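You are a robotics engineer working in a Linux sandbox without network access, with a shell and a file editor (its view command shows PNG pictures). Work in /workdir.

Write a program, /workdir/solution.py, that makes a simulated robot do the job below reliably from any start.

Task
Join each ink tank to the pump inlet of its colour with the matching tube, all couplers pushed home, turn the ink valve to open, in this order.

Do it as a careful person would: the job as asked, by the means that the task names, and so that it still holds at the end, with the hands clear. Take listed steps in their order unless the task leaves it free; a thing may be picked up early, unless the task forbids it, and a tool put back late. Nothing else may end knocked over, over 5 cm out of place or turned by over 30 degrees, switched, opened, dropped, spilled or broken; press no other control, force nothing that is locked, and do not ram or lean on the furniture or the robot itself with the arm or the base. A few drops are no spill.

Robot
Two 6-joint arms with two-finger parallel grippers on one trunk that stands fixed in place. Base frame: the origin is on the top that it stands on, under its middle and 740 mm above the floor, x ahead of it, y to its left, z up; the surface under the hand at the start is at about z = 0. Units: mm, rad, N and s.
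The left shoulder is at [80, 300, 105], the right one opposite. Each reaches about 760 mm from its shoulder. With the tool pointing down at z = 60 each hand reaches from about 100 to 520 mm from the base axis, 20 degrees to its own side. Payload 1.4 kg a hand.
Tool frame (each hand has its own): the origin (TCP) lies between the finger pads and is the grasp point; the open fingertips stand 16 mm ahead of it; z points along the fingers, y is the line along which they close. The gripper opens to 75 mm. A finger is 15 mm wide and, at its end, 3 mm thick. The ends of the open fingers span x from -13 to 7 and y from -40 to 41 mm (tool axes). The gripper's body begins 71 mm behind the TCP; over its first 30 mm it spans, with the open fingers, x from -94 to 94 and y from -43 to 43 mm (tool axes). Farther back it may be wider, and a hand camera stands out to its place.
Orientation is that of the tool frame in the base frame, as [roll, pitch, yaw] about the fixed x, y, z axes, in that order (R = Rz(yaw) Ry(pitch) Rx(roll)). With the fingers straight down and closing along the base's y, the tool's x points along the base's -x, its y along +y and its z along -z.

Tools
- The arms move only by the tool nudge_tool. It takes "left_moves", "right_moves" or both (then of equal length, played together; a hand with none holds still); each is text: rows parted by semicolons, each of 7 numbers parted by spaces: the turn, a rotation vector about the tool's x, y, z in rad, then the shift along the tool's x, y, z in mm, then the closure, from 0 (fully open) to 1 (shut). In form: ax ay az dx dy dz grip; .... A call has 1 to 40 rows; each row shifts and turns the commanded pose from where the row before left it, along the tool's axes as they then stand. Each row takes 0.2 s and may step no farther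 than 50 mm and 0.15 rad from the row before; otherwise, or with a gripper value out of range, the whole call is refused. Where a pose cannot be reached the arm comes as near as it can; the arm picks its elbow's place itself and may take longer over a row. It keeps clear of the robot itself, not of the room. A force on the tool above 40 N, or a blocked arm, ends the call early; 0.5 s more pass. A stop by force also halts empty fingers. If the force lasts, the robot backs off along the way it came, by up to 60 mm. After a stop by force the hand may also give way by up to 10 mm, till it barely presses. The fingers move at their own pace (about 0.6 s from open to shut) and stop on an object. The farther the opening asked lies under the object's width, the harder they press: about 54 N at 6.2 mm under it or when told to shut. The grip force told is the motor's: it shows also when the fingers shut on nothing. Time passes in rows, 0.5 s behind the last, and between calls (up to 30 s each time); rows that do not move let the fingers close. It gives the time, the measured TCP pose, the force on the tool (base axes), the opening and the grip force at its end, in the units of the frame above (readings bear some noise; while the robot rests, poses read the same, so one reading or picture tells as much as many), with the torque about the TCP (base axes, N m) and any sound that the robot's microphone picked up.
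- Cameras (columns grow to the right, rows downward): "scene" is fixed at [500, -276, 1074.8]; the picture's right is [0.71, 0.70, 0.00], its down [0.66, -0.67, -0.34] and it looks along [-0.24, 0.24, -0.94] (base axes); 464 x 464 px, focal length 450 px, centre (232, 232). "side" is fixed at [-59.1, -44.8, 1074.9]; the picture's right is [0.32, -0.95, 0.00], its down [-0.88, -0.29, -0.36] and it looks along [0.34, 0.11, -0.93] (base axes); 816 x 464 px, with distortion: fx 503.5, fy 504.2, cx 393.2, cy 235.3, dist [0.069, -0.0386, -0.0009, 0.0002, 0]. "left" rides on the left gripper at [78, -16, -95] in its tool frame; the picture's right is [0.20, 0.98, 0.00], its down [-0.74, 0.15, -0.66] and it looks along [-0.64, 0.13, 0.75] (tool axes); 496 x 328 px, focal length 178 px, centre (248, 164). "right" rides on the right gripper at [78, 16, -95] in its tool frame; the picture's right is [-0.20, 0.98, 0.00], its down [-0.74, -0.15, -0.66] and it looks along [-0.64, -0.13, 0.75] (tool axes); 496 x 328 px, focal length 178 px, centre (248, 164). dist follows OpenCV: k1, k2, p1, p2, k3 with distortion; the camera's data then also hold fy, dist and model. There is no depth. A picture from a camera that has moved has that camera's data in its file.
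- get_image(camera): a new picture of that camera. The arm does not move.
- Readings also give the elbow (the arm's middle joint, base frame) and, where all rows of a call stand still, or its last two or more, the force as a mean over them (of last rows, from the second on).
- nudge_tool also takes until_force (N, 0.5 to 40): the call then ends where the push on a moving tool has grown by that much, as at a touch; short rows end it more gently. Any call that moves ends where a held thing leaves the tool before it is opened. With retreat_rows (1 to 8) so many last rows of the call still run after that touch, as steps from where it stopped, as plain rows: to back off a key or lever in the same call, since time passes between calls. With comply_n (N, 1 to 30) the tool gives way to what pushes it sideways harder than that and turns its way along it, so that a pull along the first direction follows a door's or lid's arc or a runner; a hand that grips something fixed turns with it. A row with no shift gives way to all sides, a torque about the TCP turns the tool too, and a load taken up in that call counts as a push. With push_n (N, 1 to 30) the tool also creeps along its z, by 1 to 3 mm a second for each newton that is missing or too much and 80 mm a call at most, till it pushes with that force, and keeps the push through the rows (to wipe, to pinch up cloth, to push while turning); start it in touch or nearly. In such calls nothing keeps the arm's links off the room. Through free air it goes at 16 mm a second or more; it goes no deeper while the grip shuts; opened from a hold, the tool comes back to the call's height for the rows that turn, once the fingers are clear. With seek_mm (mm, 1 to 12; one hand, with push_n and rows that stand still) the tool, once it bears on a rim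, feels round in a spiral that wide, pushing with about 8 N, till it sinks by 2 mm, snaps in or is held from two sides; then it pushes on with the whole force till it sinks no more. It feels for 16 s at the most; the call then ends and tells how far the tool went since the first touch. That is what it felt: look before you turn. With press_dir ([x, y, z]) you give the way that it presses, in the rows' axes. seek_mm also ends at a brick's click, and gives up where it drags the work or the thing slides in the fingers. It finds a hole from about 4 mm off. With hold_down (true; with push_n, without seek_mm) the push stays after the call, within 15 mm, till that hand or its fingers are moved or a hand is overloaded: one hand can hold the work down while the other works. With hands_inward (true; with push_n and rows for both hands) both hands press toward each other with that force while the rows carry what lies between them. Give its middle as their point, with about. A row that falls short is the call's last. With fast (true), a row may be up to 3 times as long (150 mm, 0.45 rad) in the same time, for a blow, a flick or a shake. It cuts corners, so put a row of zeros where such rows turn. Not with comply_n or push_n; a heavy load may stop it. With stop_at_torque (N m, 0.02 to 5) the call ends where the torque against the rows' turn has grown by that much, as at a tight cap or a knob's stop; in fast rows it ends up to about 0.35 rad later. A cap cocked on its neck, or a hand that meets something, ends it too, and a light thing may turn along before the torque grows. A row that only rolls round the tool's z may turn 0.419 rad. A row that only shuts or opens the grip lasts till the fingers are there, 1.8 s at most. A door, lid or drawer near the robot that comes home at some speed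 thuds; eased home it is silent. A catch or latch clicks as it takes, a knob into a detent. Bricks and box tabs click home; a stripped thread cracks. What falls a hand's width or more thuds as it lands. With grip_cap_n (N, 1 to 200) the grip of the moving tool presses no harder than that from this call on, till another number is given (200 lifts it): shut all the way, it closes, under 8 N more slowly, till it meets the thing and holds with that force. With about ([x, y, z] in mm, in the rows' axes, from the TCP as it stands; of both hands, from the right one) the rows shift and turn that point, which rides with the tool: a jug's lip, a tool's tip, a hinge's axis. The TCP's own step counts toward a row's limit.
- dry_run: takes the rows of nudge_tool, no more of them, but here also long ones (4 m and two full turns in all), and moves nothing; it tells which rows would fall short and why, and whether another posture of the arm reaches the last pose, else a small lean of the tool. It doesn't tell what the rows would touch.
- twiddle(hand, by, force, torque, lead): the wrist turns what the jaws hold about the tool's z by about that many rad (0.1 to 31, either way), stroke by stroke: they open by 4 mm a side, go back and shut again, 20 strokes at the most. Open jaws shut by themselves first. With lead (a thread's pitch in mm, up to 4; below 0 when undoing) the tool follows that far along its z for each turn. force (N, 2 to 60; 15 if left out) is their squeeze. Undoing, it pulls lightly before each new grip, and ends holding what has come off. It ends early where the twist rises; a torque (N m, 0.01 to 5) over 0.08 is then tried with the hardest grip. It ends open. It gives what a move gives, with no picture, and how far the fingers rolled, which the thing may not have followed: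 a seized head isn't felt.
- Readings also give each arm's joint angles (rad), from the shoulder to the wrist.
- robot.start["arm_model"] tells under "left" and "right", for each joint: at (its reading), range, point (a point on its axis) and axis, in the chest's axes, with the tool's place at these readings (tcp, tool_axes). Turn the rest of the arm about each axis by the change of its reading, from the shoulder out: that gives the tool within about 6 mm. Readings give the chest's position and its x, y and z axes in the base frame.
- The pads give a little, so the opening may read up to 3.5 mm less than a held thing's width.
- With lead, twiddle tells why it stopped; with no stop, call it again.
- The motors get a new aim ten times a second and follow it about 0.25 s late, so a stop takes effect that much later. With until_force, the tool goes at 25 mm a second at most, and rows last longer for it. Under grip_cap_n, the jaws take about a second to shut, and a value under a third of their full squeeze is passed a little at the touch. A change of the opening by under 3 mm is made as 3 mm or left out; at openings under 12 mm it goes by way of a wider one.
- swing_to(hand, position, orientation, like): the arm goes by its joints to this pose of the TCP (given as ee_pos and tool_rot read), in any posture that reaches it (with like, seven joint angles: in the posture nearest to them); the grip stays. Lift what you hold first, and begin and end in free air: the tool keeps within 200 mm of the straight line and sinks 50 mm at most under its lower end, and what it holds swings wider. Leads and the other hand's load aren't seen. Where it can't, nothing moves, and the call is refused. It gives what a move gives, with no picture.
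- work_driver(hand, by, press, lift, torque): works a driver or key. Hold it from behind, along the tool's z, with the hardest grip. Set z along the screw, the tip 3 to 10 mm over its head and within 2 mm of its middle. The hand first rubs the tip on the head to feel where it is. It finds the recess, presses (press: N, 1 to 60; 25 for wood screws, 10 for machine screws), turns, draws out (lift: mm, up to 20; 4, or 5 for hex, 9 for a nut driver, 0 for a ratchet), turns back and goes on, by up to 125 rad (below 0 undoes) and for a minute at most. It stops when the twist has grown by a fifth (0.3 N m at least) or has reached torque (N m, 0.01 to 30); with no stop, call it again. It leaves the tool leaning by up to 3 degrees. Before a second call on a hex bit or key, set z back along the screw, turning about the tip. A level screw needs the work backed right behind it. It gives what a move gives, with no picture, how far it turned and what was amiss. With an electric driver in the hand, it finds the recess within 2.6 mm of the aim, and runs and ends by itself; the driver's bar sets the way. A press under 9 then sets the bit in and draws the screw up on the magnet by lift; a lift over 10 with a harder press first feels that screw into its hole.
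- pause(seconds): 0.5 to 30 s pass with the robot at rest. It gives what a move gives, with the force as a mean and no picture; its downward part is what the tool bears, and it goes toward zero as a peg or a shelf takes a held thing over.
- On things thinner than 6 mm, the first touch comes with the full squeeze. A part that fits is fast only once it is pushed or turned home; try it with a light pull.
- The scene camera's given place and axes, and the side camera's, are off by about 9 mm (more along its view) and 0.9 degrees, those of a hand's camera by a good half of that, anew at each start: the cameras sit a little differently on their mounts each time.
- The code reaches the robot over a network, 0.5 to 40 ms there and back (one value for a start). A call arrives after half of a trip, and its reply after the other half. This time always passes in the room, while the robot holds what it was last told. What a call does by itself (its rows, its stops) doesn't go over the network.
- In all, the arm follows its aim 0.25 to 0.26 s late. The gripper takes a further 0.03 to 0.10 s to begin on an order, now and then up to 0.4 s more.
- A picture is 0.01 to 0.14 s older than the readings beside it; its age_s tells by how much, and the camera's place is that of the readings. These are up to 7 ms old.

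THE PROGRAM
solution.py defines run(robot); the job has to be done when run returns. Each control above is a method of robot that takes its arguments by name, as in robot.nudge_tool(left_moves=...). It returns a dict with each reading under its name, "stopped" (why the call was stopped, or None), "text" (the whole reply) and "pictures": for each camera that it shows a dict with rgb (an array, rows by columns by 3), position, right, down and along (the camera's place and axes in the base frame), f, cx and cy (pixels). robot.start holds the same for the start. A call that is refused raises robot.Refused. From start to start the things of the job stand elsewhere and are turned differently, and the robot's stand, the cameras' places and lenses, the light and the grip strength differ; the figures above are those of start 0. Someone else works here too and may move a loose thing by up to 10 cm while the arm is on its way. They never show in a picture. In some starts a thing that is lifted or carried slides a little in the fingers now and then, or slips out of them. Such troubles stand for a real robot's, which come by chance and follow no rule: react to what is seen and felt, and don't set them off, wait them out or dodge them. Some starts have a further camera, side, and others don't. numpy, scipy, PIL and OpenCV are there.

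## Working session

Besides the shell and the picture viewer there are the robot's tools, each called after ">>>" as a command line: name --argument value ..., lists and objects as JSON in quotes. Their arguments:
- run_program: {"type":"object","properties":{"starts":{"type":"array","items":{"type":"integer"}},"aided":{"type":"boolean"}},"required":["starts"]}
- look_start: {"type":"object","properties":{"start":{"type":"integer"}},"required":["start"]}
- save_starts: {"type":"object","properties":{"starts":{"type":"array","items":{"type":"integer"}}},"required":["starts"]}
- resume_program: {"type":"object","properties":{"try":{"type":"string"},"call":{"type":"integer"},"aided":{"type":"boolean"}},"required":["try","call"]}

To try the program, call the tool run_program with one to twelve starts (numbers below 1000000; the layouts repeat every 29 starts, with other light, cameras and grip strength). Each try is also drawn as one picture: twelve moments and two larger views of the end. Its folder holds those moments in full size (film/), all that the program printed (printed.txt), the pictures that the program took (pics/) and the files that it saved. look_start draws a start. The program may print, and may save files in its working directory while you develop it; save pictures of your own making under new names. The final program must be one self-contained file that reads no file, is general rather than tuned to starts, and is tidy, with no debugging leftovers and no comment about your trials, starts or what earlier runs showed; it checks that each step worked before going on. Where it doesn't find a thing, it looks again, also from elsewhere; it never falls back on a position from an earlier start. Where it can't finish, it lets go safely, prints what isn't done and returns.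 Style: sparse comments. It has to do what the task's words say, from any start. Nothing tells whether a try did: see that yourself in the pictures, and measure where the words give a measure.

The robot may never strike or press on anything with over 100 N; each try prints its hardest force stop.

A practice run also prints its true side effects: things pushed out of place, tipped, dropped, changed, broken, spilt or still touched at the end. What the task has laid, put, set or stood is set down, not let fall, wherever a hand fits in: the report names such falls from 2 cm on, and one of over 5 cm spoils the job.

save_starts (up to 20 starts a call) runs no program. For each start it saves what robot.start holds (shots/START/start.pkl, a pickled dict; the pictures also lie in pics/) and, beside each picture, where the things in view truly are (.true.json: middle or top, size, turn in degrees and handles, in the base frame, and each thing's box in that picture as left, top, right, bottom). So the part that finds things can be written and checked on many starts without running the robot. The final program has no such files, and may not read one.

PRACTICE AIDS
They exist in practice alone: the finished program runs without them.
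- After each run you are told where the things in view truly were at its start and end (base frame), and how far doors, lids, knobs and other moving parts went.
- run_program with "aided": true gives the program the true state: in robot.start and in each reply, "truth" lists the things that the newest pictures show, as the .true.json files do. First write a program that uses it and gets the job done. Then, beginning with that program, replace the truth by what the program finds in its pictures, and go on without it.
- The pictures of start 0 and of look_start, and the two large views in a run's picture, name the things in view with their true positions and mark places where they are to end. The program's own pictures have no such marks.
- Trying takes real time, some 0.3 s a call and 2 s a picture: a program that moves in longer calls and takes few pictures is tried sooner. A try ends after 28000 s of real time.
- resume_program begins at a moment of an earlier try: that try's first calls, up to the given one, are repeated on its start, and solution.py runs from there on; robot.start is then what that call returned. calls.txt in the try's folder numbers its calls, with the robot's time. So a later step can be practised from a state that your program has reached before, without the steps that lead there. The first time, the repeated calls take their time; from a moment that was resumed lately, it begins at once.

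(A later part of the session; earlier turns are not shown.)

```bash
cd /workdir; wc -l src/*.py dev.py; cat dev.py; cat build.sh; cat rep.sh
```

```text
  227 src/a_geom.py
  280 src/b_view.py
  414 src/c_coupler.py
  230 src/d_arm.py
  545 src/e_job.py
   38 dev.py
 1734 total


import pickle, time, traceback, resource
np.set_printoptions(precision=1, suppress=True, linewidth=200)
LOG = []; CALLS = [0]
def note(*a):
    with open('out.txt', 'a') as f: print(f'[{CALLS[0]}]', *a, file=f)
def dg(d): return np.r_[d[:3], np.degrees(d[3:])]
def cs(c): return f'{c.colour} {c.centre} yaw {np.degrees(c.yaw):.0f} pit {np.degrees(np.arcsin(c.axis[2])):.1f} q {c.quality:.2f}'
def wrench(a, p):
    f = np.array(a.reply[a.name + '_wrist_force']); return np.r_[f, np.array(a.reply[a.name + '_ft_torque']) - np.cross(a.tool[:3, :3] @ p, f) / 1000]
def flush(v):
    if hasattr(v, 'entry'): v.entry.update(camera=v.camera, tracked=getattr(v, 'tracked', None), mount=v.mount, opening=v.opening, f=v.focal, c=v.centre + .5)
View.__del__ = flush
import weakref
ALIVE = weakref.WeakSet()
def keep(a, v):
    v.entry = dict(n=CALLS[0], arm=a.name, q=a.q.copy(), command=a.command.copy(), model=a.model.copy(), local=a.local.copy(), plugged=set(a.panel.plugged), marks=[])
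    LOG.append(v.entry); flush(v); ALIVE.add(v)
    if len(LOG) % 10 == 0: dump()
def mark(c): LOG[-1]['marks'].append((c.colour, c.centre, c.axis, c.quality))
def dump():
    for v in list(ALIVE): flush(v)
    pickle.dump(LOG, open('log.pkl', 'wb'))
class Proxy:
    def __init__(self, r): self.r = r; self.start = r.start; self.Refused = r.Refused
    def __getattr__(self, k):
        f = getattr(self.r, k)
        def g(**kw):
            CALLS[0] += 1
            return f(**kw)
        return g
run_real = run
def run(robot):
    t = time.time()
    try: (globals().get('experiment') or run_real)(Proxy(robot))
    except Exception: note(traceback.format_exc()); print('CRASH')
    finally: note('END', round(time.time() - t), 'cpu', round(time.process_time()), 'MB', resource.getrusage(0).ru_maxrss // 1024); dump()
#!/bin/bash
# build.sh [final | experiment.py]
cd /workdir
if [ "$1" = final ]; then cat src/*.py | grep -v '#dbg$' > solution.py; else cat src/*.py dev.py $1 > solution.py; fi
python3 -m py_compile solution.py && wc -l solution.py
#!/bin/bash
# rep.sh NNN : short report of a batch
for d in /workdir/runs/$1_start*; do echo "== $(basename $d) $(tail -n1 $d/out.txt) steps: $(grep -c 'STEP plug' $d/out.txt)p $(grep -c 'STEP shift' $d/out.txt)s $(grep -c 'STEP tug' $d/out.txt)t touches $(grep -c ' touch ' $d/out.txt)"; grep "TROUBLE\|STOP\|FAILED\|Error" $d/out.txt | cut -c1-130; grep " seat " $d/out.txt | awk '{printf "%s%s ", $5, ($6>0?"*":"")}'; grep " lever " $d/out.txt | awk '{printf "L%.0f ", $3}'; echo; done
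```

```bash
cd /workdir; cat src/a_geom.py src/b_view.py
```

```text
"""Joins six ink tanks to the pump inlets with their tubes, then opens the ink valve.

Poses are 4x4 matrices in mm. Work is planned in the panel frame: its origin is on
the table under the middle of the pump's face, x goes into the face, y left, z up.
"""
import itertools
from collections import Counter, namedtuple

import cv2
import numpy as np
from scipy.optimize import least_squares, linear_sum_assignment
from scipy.spatial.transform import Rotation

COLOURS = ("black", "cyan", "magenta", "yellow", "white", "green")
SIDES = {"left": 1, "right": -1}
X, Y, Z = np.eye(3)

SOCKET_Y = np.array([300, 240, 180, 100, 60, 20, -20, -60, -100, -180, -240, -300.0])
INLETS, OUTLETS = (3, 4, 5, 6, 7, 8), (0, 1, 2, 9, 10, 11)
SOCKET_Z, RING_R, FOOT = 44.8, 13.5, 1.2
PUMP_HALF, PUMP_TOP = 128.5, 83.2
RACK_IN, RACK_OUT, RACK_TOP = 146.0, 332.8, 67.2

# A coupler, along its axis from the middle of its body.
BODY_R, BODY_HALF, NOSE_END, TAIL_END, TAIL_R = 7.5, 14.0, 25.0, -22.0, 4.0
HOME_DEPTH, TUBE_LENGTH, TUBE_R = 11.0, 330.0, 3.0

# The valve's lever, and its bearing from the hub when open.
HUB, LEVER_REACH, LEVER_OPEN = np.array([54.0, 0, 104.5]), 37.0, -np.pi
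FURNITURE = [((0, -RACK_OUT, 0), (200, RACK_OUT, PUMP_TOP)), ((-900, -900, -99), (900, 900, -6)),
             ((7.5, RACK_IN, 0), (200, RACK_OUT, 185)), ((7.5, -RACK_OUT, 0), (200, -RACK_IN, 185))]

# The hand, in the tool frame.
FULL_OPENING, GRASP_OPENING = 75.0, 26.0
FINGERTIP = np.array([2.5, 1.65, 16.0])
FINGER_FRONT = 6.0
FINGER = np.array([[3, 0, 17], [3, 3.5, 17], [-4, 0, 16], [6, 7, -4], [4, 26, -42],
                   [2, 29, -68], [2, 0, -68], [-50, 0, -62.0]])
GRIPPER_BODY = np.array(list(itertools.product((-94, 2), (-46, 46), (-66, -101))), float)
# A finger's sections: z, the x of its front edge, its thickness.
FINGER_SECTIONS = np.array([(-58, -94, 27), (-46, -66, 26), (-35, -44, 22), (-24, -33, 17), (-8, -22, 9), (16, -4, 3)]).T

# The arms: friction (rad) and stiffness (N mm/rad) of the joints, and how far their model may be off.
DEAD_BAND = np.array([3.0, 6.0, 7.0, 6.5, 4.5, 4.5]) / 1000
STIFFNESS = np.array([80, 80, 80, 10, 10, 10]) * 1000.0
BENDING, LEAST_ELBOW = 0.2, 0.6
MODEL_SPREAD = np.array([1.2, 1.2, 1.2, 0.007, 0.007, 0.007])
# Joint offsets; the panel's x, y and yaw; shift and turn of the hand.
MODEL_PRIOR = np.array([0.02, 0.02, 0.02, 0.04, 0.04, 0.06, 60, 300, 0.1, 1, 1, 1, 0.008, 0.008, 0.008])

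PANEL_GUESS_X = 435.0
TRAVEL_X, TRAVEL_Z, CARRY_X, CARRY_Z = -110.0, 105.0, -80.0, 55.0
# Places to look from, for the left arm: x, y, z, yaw, lean.
FIRST_LOOKS = ((-145, 330, 140, 0, 0), (-145, 200, 170, -0.35, 0.7), (-145, 180, 140, 0, 0),
               (-145, 140, 110, 0.2, 0.73), (-145, 30, 140, 0, 0), (-145, 60, 170, 0, 0.5))
TABLE_LOOKS = ((-145, 370, 140), (-85, 260, 140), (-145, 150, 140), (-85, 50, 140))
SURVEY_SHIFTS = ((0, 0), (50, -45), (-30, 40), (100, 60))


class Trouble(Exception):
    pass


class Stopped(Trouble):
    pass


def rot(vector):
    return Rotation.from_rotvec(vector).as_matrix()


def rotvec(matrix):
    return Rotation.from_matrix(matrix).as_rotvec()


def unit(v):
    return v / (np.linalg.norm(v, axis=-1, keepdims=True) + 1e-12)


def pose(rotation=np.eye(3), position=(0, 0, 0)):
    t = np.eye(4)
    t[:3, :3], t[:3, 3] = rotation, position
    return t


def inv(t):
    return pose(t[:3, :3].T, -t[:3, :3].T @ t[:3, 3])


def carry(t, points):
    return np.asarray(points, float) @ t[:3, :3].T + t[:3, 3]


def nudged(t, step):
    return pose(rot(step[3:6]) @ t[:3, :3], t[:3, 3] + step[:3])


def shifted(t, shift):
    return pose(t[:3, :3], t[:3, 3] + shift)


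def difference(a, b):
    return np.r_[a[:3, 3] - b[:3, 3], rotvec(a[:3, :3] @ b[:3, :3].T)]


def between(a, b, count):
    change = difference(b, a)
    return [nudged(a, change * (k + 1) / count) for k in range(count)]


def camera_pose(picture):
    axes = np.c_[picture["right"], picture["down"], picture["along"]]
    return pose(Rotation.from_matrix(axes).as_matrix(), picture["position"])


def tool_pose(position, yaw=0.0, lean=0.0):
    """Fingers down, then leant so that they point ahead along the yaw."""
    return pose(rot(Z * yaw) @ rot(-Y * lean) @ np.diag([-1.0, 1, -1]), position)


def yaw_of(tool):
    return np.arctan2(-tool[0, 1], tool[1, 1])


def heading(yaw, pitch=0.0):
    return np.array([np.cos(yaw) * np.cos(pitch), np.sin(yaw) * np.cos(pitch), np.sin(pitch)])


def bearing_of(v):
    """The yaw of a direction, from -270 to 90 degrees."""
    return np.arctan2(v[0], -v[1]) - np.pi / 2


def socket_at(index):
    return np.array([0, SOCKET_Y[index], SOCKET_Z])


def softened(residual, scale):
    return np.sign(residual) * scale * np.sqrt(np.log1p((residual / scale) ** 2))


def lattice(*ranges):
    return np.stack(np.meshgrid(*ranges, indexing="ij"), -1).astype(float)


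def hand_points():
    """The outside of the hand in the tool frame, with all that the fingers sweep as they close on a coupler."""
    levels, fronts, thicknesses = FINGER_SECTIONS
    points = []
    for z in (16, 12, 7, 1, -6, -13, -20, -27, -34, -40, -46, -52, -58):
        front, thick = np.interp(z, levels, fronts), np.interp(z, levels, thicknesses)
        for x in np.linspace(front, 4, int((4 - front) / 8) + 2):
            outer = GRASP_OPENING / 2 + thick * np.interp(x, (front, front / 2), (0.5, 1))
            points += [(x, side * y, z) for side in (1, -1) for y in (outer, *np.arange(8, min(outer, 16), 6))]
    body = lattice(np.linspace(-92, 4, 9), np.linspace(-46, 46, 9), (-71,))
    camera = lattice((70, 82, 94), np.linspace(-38, 38, 7), (-76, -101))
    wrist = lattice((-80, -45, 0, 45), (-46, 0, 46), (-110, -145, -190))
    return np.vstack([points] + [part.reshape(-1, 3) for part in (body, camera, wrist)])


HAND = hand_points()


class Panel:
    """What is known about the sockets."""

    def __init__(self):
        self.colours, self.plugged = ["any"] * len(SOCKET_Y), set()

    def free(self, colour):
        return [i for i, c in enumerate(self.colours) if c == colour and i not in self.plugged]

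    def clearance(self, tool):
        """Least distance from the hand to the table, the pump, the tanks and the plugged couplers."""
        boxes = FURNITURE + [(socket_at(i) - (38, 8, 8), socket_at(i) + 8) for i in self.plugged]
        low, high = np.array(boxes).transpose(1, 0, 2)
        points = carry(tool, HAND)[:, None]
        return np.maximum(low - points, points - high).max(-1).min()

    def hidden(self, points, eye):
        """Which points of the face the plugged couplers hide from the eye."""
        if not self.plugged:
            return np.zeros(len(points), bool)
        depths = np.arange(-1.0, -40, -6)[:, None, None]
        passing = points + (eye - points) * depths / eye[0]
        sockets = np.array([socket_at(i) for i in self.plugged])
        return (np.linalg.norm((passing[:, :, None] - sockets)[..., 1:], axis=-1) < BODY_R + 2).any((0, 2))


class Chain:
    """Kinematics of one arm in the base frame."""

    def __init__(self, model, chest):
        self.used = [i for i, axis in enumerate(model["axis"]) if any(axis)]
        self.zero = np.array(model["at"])[self.used]
        self.low, self.high = np.array(model["range"])[self.used].T
        self.axes = unit(np.array(model["axis"], float)[self.used]) @ chest[:3, :3].T
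        self.points = carry(chest, np.array(model["point"])[self.used])
        axes = Rotation.from_matrix(np.array(model["tool_axes"]).T).as_matrix()
        self.tool = chest @ pose(axes, model["tcp"])

    def links(self, q):
        t, axes, points = np.eye(4), [], []
        for turn, axis, point in zip(rot(self.axes * (q - self.zero)[:, None]), self.axes, self.points):
            axes.append(t[:3, :3] @ axis)
            points.append(t[:3, :3] @ point + t[:3, 3])
            t = t @ pose(turn, point - turn @ point)
        return t @ self.tool, np.array(axes), np.array(points)

    def forward(self, q):
        return self.links(q)[0]

    def jacobian(self, q):
        t, axes, points = self.links(q)
        return np.r_[np.cross(axes, t[:3, 3] - points).T, axes.T]

    def inverse(self, target, q, margin=-0.1):
        """Joint angles near q that reach the target inside the limits, or None."""
        for _ in range(30):
            error = difference(target, self.forward(q))
            if np.abs(error * [1, 1, 1, 200, 200, 200]).max() < 0.01:
                return q if np.all((q > self.low + margin) & (q < self.high - margin)) else None
            step = np.linalg.lstsq(self.jacobian(q), error, rcond=None)[0]
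            q = q + step * min(1, 0.4 / np.abs(step).max())
        return None


def sample(image, uv):
    flat = np.asarray(uv, np.float32).reshape(-1, 2)
    grid = np.zeros((len(flat) // 1024 + 1, 1024, 2), np.float32)
    grid.reshape(-1, 2)[:len(flat)] = np.clip(flat, -9999, 9999)
    values = cv2.remap(image, grid, None, cv2.INTER_LINEAR, borderMode=cv2.BORDER_REPLICATE)
    return values.reshape(-1, *image.shape[2:])[:len(flat)].reshape(uv.shape[:-1] + image.shape[2:])


def above(value, limit, width):
    return np.clip(0.5 + (value - limit) / width, 0, 1)


def likeness(tone, kind):
    """How much (0 to 1) tones look like a kind of surface; see View.tone."""
    red, blue, light = np.moveaxis(tone, -1, 0)
    if kind == "cyan":
        return above(-red, 0.2, 0.16) * above(blue, 0.11, 0.08)
    if kind == "magenta":
        return above(red, 0.52, 0.24) * above(blue, 0.17, 0.14)
    if kind == "yellow":
        return above(-blue, 0.3, 0.2) * above(red, 0.05, 0.1) * above(-red, -0.6, 0.2)
    if kind == "green":
        return above(-blue, 0.13, 0.1) * above(-red, 0.03, 0.1)
    if kind == "red":
        return above(red, 0.6, 0.3) * above(-blue, -0.13, 0.12)
    if kind == "face":
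        return (above(-abs(red - 0.1), -0.16, 0.06) * above(-abs(blue - 0.11), -0.1, 0.04)
                * above(-light, 0.2, 0.1))
    if kind == "black":
        return above(-abs(red - 0.15), -0.25, 0.08) * above(-abs(blue), -0.15, 0.08) * above(-light, 0.6, 0.3)
    neutral = above(-abs(red - 0.21), -0.15, 0.08) * above(-abs(blue), -0.14, 0.08)
    if kind == "white":
        return neutral * above(light, -0.45, 0.3)
    return neutral


class View:
    """One hand-camera picture, with the camera's pose in the panel frame."""

    def __init__(self, picture, camera, mount, opening):
        self.rgb = picture["rgb"].astype(np.float32)
        self.focal = picture["f"]
        self.centre = np.array([picture["cx"], picture["cy"]]) - 0.5
        self.size = np.array(self.rgb.shape[1::-1])
        self.camera, self.mount, self.opening = camera, mount, opening
        self.hand = self.hand_mask()
        self.table = self.table_colour()
        self.tones = self.tone(cv2.GaussianBlur(self.rgb, (0, 0), 0.6))
        self.maps = {}

    @property
    def tool(self):
        return self.camera @ inv(self.mount)

    def project(self, points, camera=None):
        camera = self.camera if camera is None else camera
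        local = (points - camera[:3, 3]) @ camera[:3, :3]
        return local[..., :2] / np.maximum(local[..., 2:], 1) * self.focal + self.centre

    def rays(self, uv, camera=None):
        camera = self.camera if camera is None else camera
        flat = (np.asarray(uv, float) - self.centre) / self.focal
        return np.concatenate([flat, np.ones_like(flat[..., :1])], -1) @ camera[:3, :3].T

    def inside(self, uv, border=3):
        return np.all((uv > border) & (uv < self.size - 1 - border), -1)

    def clear(self, uv, border=3):
        return self.inside(uv, border) & (sample(self.hand, uv) < 0.5)

    def hand_mask(self):
        mask = np.zeros(self.rgb.shape[:2], np.uint8)
        fingers = [(FINGER + Y * self.opening / 2) * [1, side, 1] for side in (1, -1)]
        for part in fingers + [GRIPPER_BODY]:
            outline = cv2.convexHull(self.project(part, self.mount).round().astype(np.int32))
            cv2.fillConvexPoly(mask, outline, 1)
        return cv2.dilate(mask, np.ones((3, 3))).astype(np.float32)

    def table_colour(self):
        uv = np.stack(np.meshgrid(*(np.arange(2, n, 4) for n in self.size)), -1)
        rays, eye = self.rays(uv), self.camera[:3, 3]
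        reach = -eye[2] / np.minimum(rays[..., 2], -1e-3)
        spot = eye + rays * reach[..., None]
        on_table = (abs(spot[..., 0] + 200) < 185) & (abs(spot[..., 1]) < 480) & self.clear(uv)
        pixels = self.rgb[uv[..., 1], uv[..., 0]]
        return np.median(pixels[on_table] if on_table.sum() > 50 else pixels[:15].reshape(-1, 3), 0)

    def tone(self, rgb):
        """Log red/green, log blue/green and log green, each relative to the table top."""
        r, g, b = np.moveaxis(np.log((rgb + 8) / (self.table + 8)), -1, 0)
        return np.stack([r - g, b - g, g], -1)

    def map(self, kind):
        if kind not in self.maps:
            self.maps[kind] = likeness(self.tones, kind).astype(np.float32)
        return self.maps[kind]

    def ridges(self, colour):
        """The colour's map, with broad patches played down."""
        if (colour,) not in self.maps:
            fine = cv2.GaussianBlur(self.map(colour), (0, 0), 0.8)
            self.maps[colour,] = np.clip(1.4 * fine - 0.9 * cv2.blur(fine, (25, 25)), 0, 1)
        return self.maps[colour,]

    def edges(self, uv, normals, reach, fits, gap=2.5):
        """Looks along each normal for the sharpest edge whose inner and outer tones fit."""
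        w = int(gap * 2)
        steps = np.arange(-reach - gap, reach + gap + 0.01, 0.5)
        line = sample(self.rgb, uv[:, None] + normals[:, None] * steps[:, None])
        tones, n = self.tone(line), len(steps)
        ahead, behind = line[:, w + 2:n - w + 2], line[:, w - 2:n - w - 2]
        visible = np.linalg.norm(np.sqrt(ahead + 8) - np.sqrt(behind + 8), axis=-1) > 0.6
        slope = np.linalg.norm((ahead / 255) ** 2.2 - (behind / 255) ** 2.2, axis=-1)
        score = slope * visible * fits(tones[:, :-2 * w], tones[:, 2 * w:])
        rows, best = np.arange(len(uv)), np.clip(score.argmax(1), 1, score.shape[1] - 2)
        before, peak, after = (slope[rows, best + k] for k in (-1, 0, 1))
        found = (score[rows, best] > 0) & (peak >= before) & (peak >= after)
        offset = steps[w + best] + 0.25 * (before - after) / np.minimum(before - 2 * peak + after, -1e-9)
        return found, uv + normals * offset[:, None]


def find_mount(views, nominal):
    """Places the camera on the gripper from where the open fingertips show."""
    light = np.sort([(v.rgb.mean(2) / v.table.mean()) ** 2.2 for v in views], 0)[-1].astype(np.float32)
    view, rays = views[0], []
    spread = view.opening + 2 * FINGERTIP[1]
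    along, across = np.meshgrid(np.arange(-30, 22, 0.25), np.arange(-22, 22, 0.25), indexing="ij")
    for side in (-1, 1):
        tip = np.array([FINGERTIP[0], side * spread / 2, FINGERTIP[2]])
        uv = view.project(tip, nominal)
        ahead = unit(view.project(tip + Z, nominal) - uv)
        grid = uv + along[..., None] * ahead + across[..., None] * [-ahead[1], ahead[0]]
        patch = sample(light, grid)
        dark = patch < (np.percentile(patch, 4) + np.percentile(patch[along > 0], 30)) / 2
        labels = cv2.connectedComponents(dark.astype(np.uint8))[1]
        finger = labels == np.bincount(labels[0], dark[0]).argmax()
        end = along[finger].max()
        middle = across[finger & (along > end - 3)].mean()
        rays.append(view.rays(uv + end * ahead + middle * np.array([-ahead[1], ahead[0]]), nominal))
    lengths = np.linalg.lstsq(np.c_[-rays[0], rays[1]], Y * spread, rcond=None)[0]
    tips = np.array(rays) * lengths[:, None]
    place = FINGERTIP * [1, 0, 1] - tips.mean(0)
    misfit = np.linalg.norm(tips[1] - tips[0] - Y * spread)
    if misfit > 2.5 or np.linalg.norm(place - nominal[:3, 3]) > 20:
        return None
    return pose(nominal[:3, :3], place)


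def face_outline():
    """Points on the rings and box edges of the face: place, outward normal, ring or -1."""
    angles = np.arange(24) * np.pi / 12
    spokes = np.c_[0 * angles, np.cos(angles), np.sin(angles)]
    parts = [(socket_at(i) + spokes * RING_R, spokes, i) for i in range(len(SOCKET_Y))]
    lines = [((-PUMP_HALF, FOOT), (PUMP_HALF, FOOT), -Z, 24), ((-PUMP_HALF, PUMP_TOP), (PUMP_HALF, PUMP_TOP), Z, 24)]
    for side in (1, -1):
        lines += [((side * RACK_IN, FOOT), (side * RACK_OUT, FOOT), -Z, 20),
                  ((side * RACK_OUT, 0), (side * RACK_OUT, RACK_TOP), side * Y, 12),
                  ((side * PUMP_HALF, 0), (side * PUMP_HALF, PUMP_TOP), side * Y, 8)]
    for start, end, normal, count in lines:
        parts.append((np.linspace((0, *start), (0, *end), count + 2)[1:-1], np.tile(normal, (count, 1)), -1))
    return (np.vstack([p[0] for p in parts]), np.vstack([p[1] for p in parts]),
            np.concatenate([np.full(len(p[0]), p[2]) for p in parts]))


FACE_POINTS, FACE_NORMALS, FACE_RING = face_outline()


def ring_edge(inner, outer, colour):
    brighter = inner[..., 2] - outer[..., 2]
    if colour == "white":
        return (likeness(inner, "neutral") > 0.5) & (brighter > 0.3)
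    if colour == "black":
        return (abs(inner[..., 0] - 0.17) < 0.2) & (abs(inner[..., 1] - 0.04) < 0.12) & (brighter < -0.2)
    return likeness(inner, colour) > 0.5


def track_face(view, panel, spread, reaches):
    """Fits the camera pose to the face's edges. Returns (pose, information) or None."""
    camera, rings = view.camera, np.array([panel.colours[i] if i >= 0 else "" for i in FACE_RING], object)
    exposed = ~panel.hidden(FACE_POINTS, camera[:3, 3])

    def fits(inner, outer):
        good = (likeness(inner, "face") > 0.5) & (outer[..., 2] > inner[..., 2] + 0.18) & (rings == "")[:, None]
        for colour in COLOURS:
            rows = (rings == colour) | (rings == "any")
            good[rows] |= ring_edge(inner[rows], outer[rows], colour) & (likeness(outer[rows], "face") > 0.5)
        return good

    for reach in reaches:
        uv = view.project(FACE_POINTS, camera)
        normals = unit(view.project(FACE_POINTS + np.cross(FACE_NORMALS, X), camera) - uv)[:, ::-1] * [1, -1]
        stretch = ((view.project(FACE_POINTS + FACE_NORMALS, camera) - uv) * normals).sum(1)
        normals *= np.sign(stretch)[:, None]
        usable = exposed & view.clear(uv, 4) & (abs(stretch) > 0.3)
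        usable &= (FACE_POINTS - camera[:3, 3]) @ camera[:3, 2] > 20
        found, seen = view.edges(uv, normals, reach, fits)
        found &= usable
        if found.sum() < 30:
            return None

        def misses(trial):
            return ((view.project(FACE_POINTS[found], trial) - seen[found]) * normals[found]).sum(1)

        def cost(step):
            trial = nudged(camera, step)
            return np.r_[softened(misses(trial), reach / 5) / 0.5, difference(trial, view.camera) / spread]

        fit = least_squares(cost, np.zeros(6), x_scale=[1] * 3 + [0.01] * 3, max_nfev=12)
        camera = nudged(camera, fit.x)
    close = abs(misses(camera)) < 0.7
    on_rings = (close & (FACE_RING[found] >= 0)).sum()
    if on_rings < 20 or on_rings < 0.25 * (usable & (FACE_RING >= 0)).sum() or close.mean() < 0.65:
        return None
    return camera, fit.jac[:-6].T @ fit.jac[:-6]


def ring_scores(view, y, z):
    """For a grid on the face: per colour, how well a ring of it fits at each place."""
    grid = np.stack(np.meshgrid(0.0, y, z, indexing="ij"), -1)[0]
    uv = view.project(grid)
    clear = view.clear(uv).astype(np.float32)
    radius = np.hypot(*np.mgrid[-20:21, -20:21])
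    band, around = (((radius > a) & (radius < b)).astype(np.float32) for a, b in ((5.5, 11), (16, 19.5)))

    def mean(values, kernel):
        return cv2.filter2D(values * clear, -1, kernel / kernel.sum())

    light = sample(view.tones, uv)[..., 2]
    face = mean(sample(view.map("face"), uv), around)
    brighter = mean(light, band) - mean(light, around)
    scores = []
    for colour in COLOURS:
        if colour in ("black", "white"):
            contrast = above(brighter, 0.4, 0.3) if colour == "white" else above(-brighter, 0.25, 0.2)
        else:
            contrast = 1
        scores.append(mean(sample(view.map("neutral" if colour == "white" else colour), uv), band) * contrast * face)
    return np.array(scores)


def find_face(view):
    """Finds the row of sockets from a rough camera pose. Returns a better one or None."""
    y, z = np.arange(-480.0, 480), np.arange(-20.0, 110)
    score = cv2.GaussianBlur(ring_scores(view, y, z).max(0), (0, 0), 1.5)
    peaks = np.argwhere((score == cv2.dilate(score, np.ones((25, 25)))) & (score > 0.4))
    spots = y[peaks[:, 0]] + 1j * z[peaks[:, 1]]
    best, matches = 0, None
    for (a, b), (i, j) in itertools.product(itertools.permutations(spots, 2),
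                                            itertools.combinations(range(len(SOCKET_Y)), 2)):
        scale = (a - b) / (SOCKET_Y[i] - SOCKET_Y[j])
        if abs(scale - 1) > 0.25:
            continue
        gaps = abs((a + scale * (SOCKET_Y - SOCKET_Y[i]))[:, None] - spots)
        support = np.clip(1 - (gaps.min(1) / 9) ** 2, 0, 1).sum()
        if support > best:
            best, matches = support, [(k, spots[row.argmin()]) for k, row in enumerate(gaps) if row.min() < 9]
    if best < 6:
        return None
    sockets = np.array([socket_at(k) for k, _ in matches])
    seen = view.project(np.array([[0, spot.real, spot.imag] for _, spot in matches]))
    start = shifted(view.camera, Y * np.median([SOCKET_Y[k] - spot.real for k, spot in matches]))
    fit = least_squares(lambda s: np.r_[(view.project(sockets, nudged(start, s)) - seen).ravel(),
                                        s / [30, 30, 8, 0.06, 0.04, 0.06]], np.zeros(6), loss="soft_l1")
    return nudged(start, fit.x)


def read_colours(views):
    """The colour of each socket, or None if one of them is in doubt."""
    y, z = np.arange(-330.0, 331), SOCKET_Z + np.arange(-22, 23)
    places = (SOCKET_Y - y[0]).astype(int)
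    score = np.max([ring_scores(view, y, z)[:, places, 22] for view in views], 0).T
    colours = [None] * len(SOCKET_Y)
    for group in (INLETS, OUTLETS):
        for row, column in zip(*linear_sum_assignment(-score[list(group)])):
            if score[group[row], column] < 0.3:
                return None
            colours[group[row]] = COLOURS[column]
    return colours
```

```bash
cd /workdir; cat src/d_arm.py
```

```text
class Arm:
    """One arm: learns how its readings and its soft joints err, and moves in the panel frame."""

    def __init__(self, robot, name, panel):
        self.robot, self.name, self.side, self.panel = robot, name, SIDES[name], panel
        start = robot.start
        chest = pose(np.array(start["chest axes"]).T, start["chest position"])
        self.chain = Chain(start["arm_model"][name], chest)
        self.snapped = False
        self.read(start)
        self.mount = inv(self.chain.forward(self.q)) @ camera_pose(start["pictures"][name])
        self.command, self.grip, self.parked = self.q.copy(), 0.0, True
        self.model, self.local, self.sightings = np.zeros(15), np.zeros(6), []

    def read(self, reply):
        self.reply, self.opening = reply, reply[self.name + "_opening"]
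        self.snapped |= "snap" in reply["text"]
        turn = Rotation.from_euler("xyz", reply[self.name + "_tool_rot"]).as_matrix()
        joints = np.array(reply[self.name + "_joint angles"])[self.chain.used]
        refined = self.chain.inverse(pose(turn, reply[self.name + "_ee_pos"]), joints)
        self.q = joints if refined is None else refined

    @staticmethod
    def panel_pose(model):
        return pose(rot(Z * model[8]), (PANEL_GUESS_X + model[6], model[7], 0))

    def predicted(self, q, model):
        return inv(self.panel_pose(model)) @ self.chain.forward(q + model[:6]) @ nudged(np.eye(4), model[9:])

    @property
    def tool(self):
        return nudged(self.predicted(self.q, self.model), self.local)

    def solve(self, target, q, margin):
        """The joint readings near q at which the tool would be at the target, or None."""
        seat = nudged(np.eye(4), self.model[9:])
        q = self.chain.inverse(self.panel_pose(self.model) @ nudged(target, -self.local) @ inv(seat),
                               q + self.model[:6], -0.6)
        if q is None:
            return None
        q = q - self.model[:6]
        return q if np.all((q > self.chain.low + margin) & (q < self.chain.high - margin)) else None

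    def reaches(self, *targets):
        q = self.chain.zero
        for target in targets:
            q = self.solve(target, q, 0.06)
            if q is None or q[2] < LEAST_ELBOW:
                return False
        return True

    def leant(self, position, yaw=0.0, lean=0.0):
        """The tool pose at this place with the least lean, from the given one on, that is in reach."""
        for extra in np.arange(0, 0.9, 0.1):
            if self.reaches(tool_pose(position, yaw, lean + extra)):
                return tool_pose(position, yaw, lean + extra)
        return None

    def rows(self, commands):
        last, rows = self.chain.forward(self.command), []
        for command in commands:
            target = self.chain.forward(command)
            change = difference(target, last)
            count = int(max(np.linalg.norm(change[:3]) / 48, np.linalg.norm(change[3:]) / 0.145)) + 1
            for part in between(last, target, count):
                step, last = inv(last) @ part, part
                rows.append(" ".join(f"{v:.5f}" for v in (*rotvec(step[:3, :3]), *step[:3, 3], self.grip)))
        return rows

    def play(self, commands, free=True):
        """Runs through these joint commands; free tells that nothing bears on the hand at the end."""
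        rows, self.parked = self.rows(commands), False
        for first in range(0, len(rows), 40):
            self.read(self.robot.nudge_tool(**{self.name + "_moves": ";".join(rows[first:first + 40])}))
            if self.reply["stopped"] or "out of reach" in self.reply["text"]:
                self.command = self.q.copy()
                note('   STOP', self.reply['stopped'] or self.reply['text'][:200], 'snap' in self.reply['text'])  #dbg
                raise Stopped(f"the {self.name} arm was stopped: {self.reply['stopped'] or 'out of reach'}")
        self.command = commands[-1]
        if free:
            self.command = self.q + np.clip(self.command - self.q, -2.2 * DEAD_BAND, 2.2 * DEAD_BAND)

    def commands(self, targets, pace):
        """Joint commands along straight lines through the targets, ahead of them by the joints' friction."""
        last, poses, path = self.tool, [], [self.q]
        for target in targets:
            change = difference(target, last)
            count = int(max(np.linalg.norm(change[:3]), np.linalg.norm(change[3:]) * 300) / pace) + 1
            poses, last = poses + between(last, target, count), target
        for part in poses:
            solved = self.solve(part, path[-1], -0.4)
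            if solved is not None:
                path += list(np.linspace(path[-1], solved, int(abs(solved - path[-1]).max() / 0.3) + 2)[1:])
        if solved is None:
            raise Trouble(f"the {self.name} arm cannot reach that pose")
        lead, rest, commands = self.command - self.q, self.q, []
        for q in path[1:]:
            moving = abs(q - rest) > 0.002
            lead = np.where(moving, np.sign(q - rest) * DEAD_BAND, np.clip(lead, -DEAD_BAND, DEAD_BAND))
            commands.append(np.clip(q + lead, self.chain.low + 0.01, self.chain.high - 0.01))
            rest = np.where(moving, q, rest)
        return commands

    def move(self, *targets, opening=None, pace=35, free=True):
        commands = self.commands(targets, pace)
        if opening is not None:
            self.grip = 1 - opening / FULL_OPENING
        self.play(commands, free)

    def settle(self, target, miss=np.zeros(3)):
        """Eases to a pose near things, allowing for the expected miss, and corrects what is left of it."""
        for _ in range(2):
            self.move(shifted(target, -miss), pace=8, free=False)
            left = (self.tool - target)[:3, 3]
            note('  at', dg(difference(self.tool, target)), self.reply[self.name + '_wrist_force'])  #dbg
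            if np.linalg.norm(left) < 1.8:
                return
            miss = miss + np.clip(0.7 * left, -2.5, 2.5)

    def route(self, target):
        """Poses that lead up, across and on to the target, clear of the panel and the tubes."""
        def aloft(t, x):
            return pose(t[:3, :3], (min(t[0, 3], x), t[1, 3], max(t[2, 3], TRAVEL_Z)))

        here, there = aloft(self.tool, TRAVEL_X), aloft(target, TRAVEL_X)
        halfway = [tool_pose((here + there)[:3, 3] / 2, 0, 0.6)] if abs(yaw_of(here) - yaw_of(there)) > 2 else []
        return [aloft(self.tool, np.inf), here, *halfway, there, aloft(target, np.inf), target]

    def travel(self, target, opening=None):
        self.move(*self.route(target), opening=opening, pace=44)

    def clears_itself(self, *targets):
        try:
            rows = self.rows(self.commands(targets, 150))
        except Trouble:
            return False
        return "short" not in self.robot.dry_run(**{self.name + "_moves": ";".join(rows[:40])})["text"]

    def park(self):
        if not self.parked:
            self.travel(inv(self.panel_pose(self.model)) @ tool_pose((260, self.side * 430, 150), 0, 0.2))
            self.parked = True

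    def set_opening(self, opening):
        self.grip = 1 - opening / FULL_OPENING
        self.play([self.command], free=False)

    def press(self, point, turn, force, shift=0):
        """Pushes with a point of the tool frame, at its present place plus a shift, with the tool so turned."""
        q = self.solve(pose(turn, carry(self.tool, point) + shift - turn @ point), self.q, -0.1)
        if q is None:
            raise Trouble(f"the {self.name} arm cannot push there")
        wrench = np.r_[force, np.cross(self.chain.forward(q)[:3, :3] @ point, force)]
        loaded = q + self.chain.jacobian(q).T @ wrench / STIFFNESS
        self.play(list(np.linspace(self.command, loaded, 4)[1:]), free=False)

    def picture(self):
        reply = self.robot.get_image(camera=self.name)
        self.snapped |= "snap" in reply["text"]
        view = View(reply["pictures"][self.name], self.tool @ self.mount, self.mount, self.opening)
        keep(self, view)  #dbg
        return view

    def learn(self, q, camera, information):
        """Refits joint offsets, the panel's place and the hand's seat to the sightings of the face."""
        spread = np.linalg.inv(information + np.diag(1 / (10 * MODEL_SPREAD) ** 2)) + np.diag(MODEL_SPREAD ** 2)
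        self.sightings.append((q, camera, np.linalg.inv(np.linalg.cholesky(spread))))
        kept = self.sightings[:8] + self.sightings[8:][-12:]

        def cost(model):
            misses = [weight @ difference(self.predicted(q, model) @ self.mount, seen) for q, seen, weight in kept]
            return np.r_[softened(np.ravel(misses), 2.5), model / MODEL_PRIOR]

        if len(kept) == 1:
            self.model[6:8] += (self.predicted(q, self.model) @ self.mount - camera)[:2, 3]
        self.model = least_squares(cost, self.model, x_scale=MODEL_PRIOR, max_nfev=8 if len(kept) < 8 else 3).x

    def register(self, view, q):
        """Finds the view's camera pose from the face. Tells whether the face was seen."""
        view.camera = nudged(self.predicted(q, self.model), self.local) @ self.mount
        if not self.sightings:
            rough = find_face(view)
            if rough is None:
                return False
            view.camera = rough
        reaches = (6, 4, 2.5, 2) if len(self.sightings) >= 6 else (10, 6, 4, 2.5, 2)
        found = track_face(view, self.panel, MODEL_SPREAD * 7, reaches)
        view.tracked = bool(found)  #dbg
        if found:
            camera, information = found
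            self.learn(q, camera, information)
            expected = self.predicted(q, self.model) @ self.mount
            gain = np.linalg.solve(information + np.diag(1 / MODEL_SPREAD ** 2), information)
            view.camera = nudged(expected, gain @ difference(camera, expected))
            self.local = difference(view.tool, self.predicted(q, self.model))
        return bool(found)

    def look(self):
        view = self.picture()
        self.register(view, self.q)
        return view

    def loaded_tool(self, force):
        """Where the tool is while a push bends the arm."""
        view = self.picture()
        view.camera = shifted(view.camera, -force * BENDING)
        found = track_face(view, self.panel, MODEL_SPREAD * 2, (4, 2.5, 2))
        view.tracked = bool(found)  #dbg
        if found:
            view.camera = found[0]
        return view.tool

    def calibrate(self):
        """Looks over this arm's half of the table. Returns the views that show the face."""
        shots = []
        for x, y, z, yaw, lean in FIRST_LOOKS:
            self.move(tool_pose((x, self.side * y, z), self.side * yaw, lean), opening=FULL_OPENING)
            shots.append((self.picture(), self.q))
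        mount = find_mount([view for view, _ in shots], self.mount)
        self.mount = self.mount if mount is None else mount
        views = []
        for view, q in shots[::-1] * 2:
            if view not in views:
                view.mount = self.mount
                view.hand = view.hand_mask()
                if self.register(view, q):
                    views.append(view)
        return views
```

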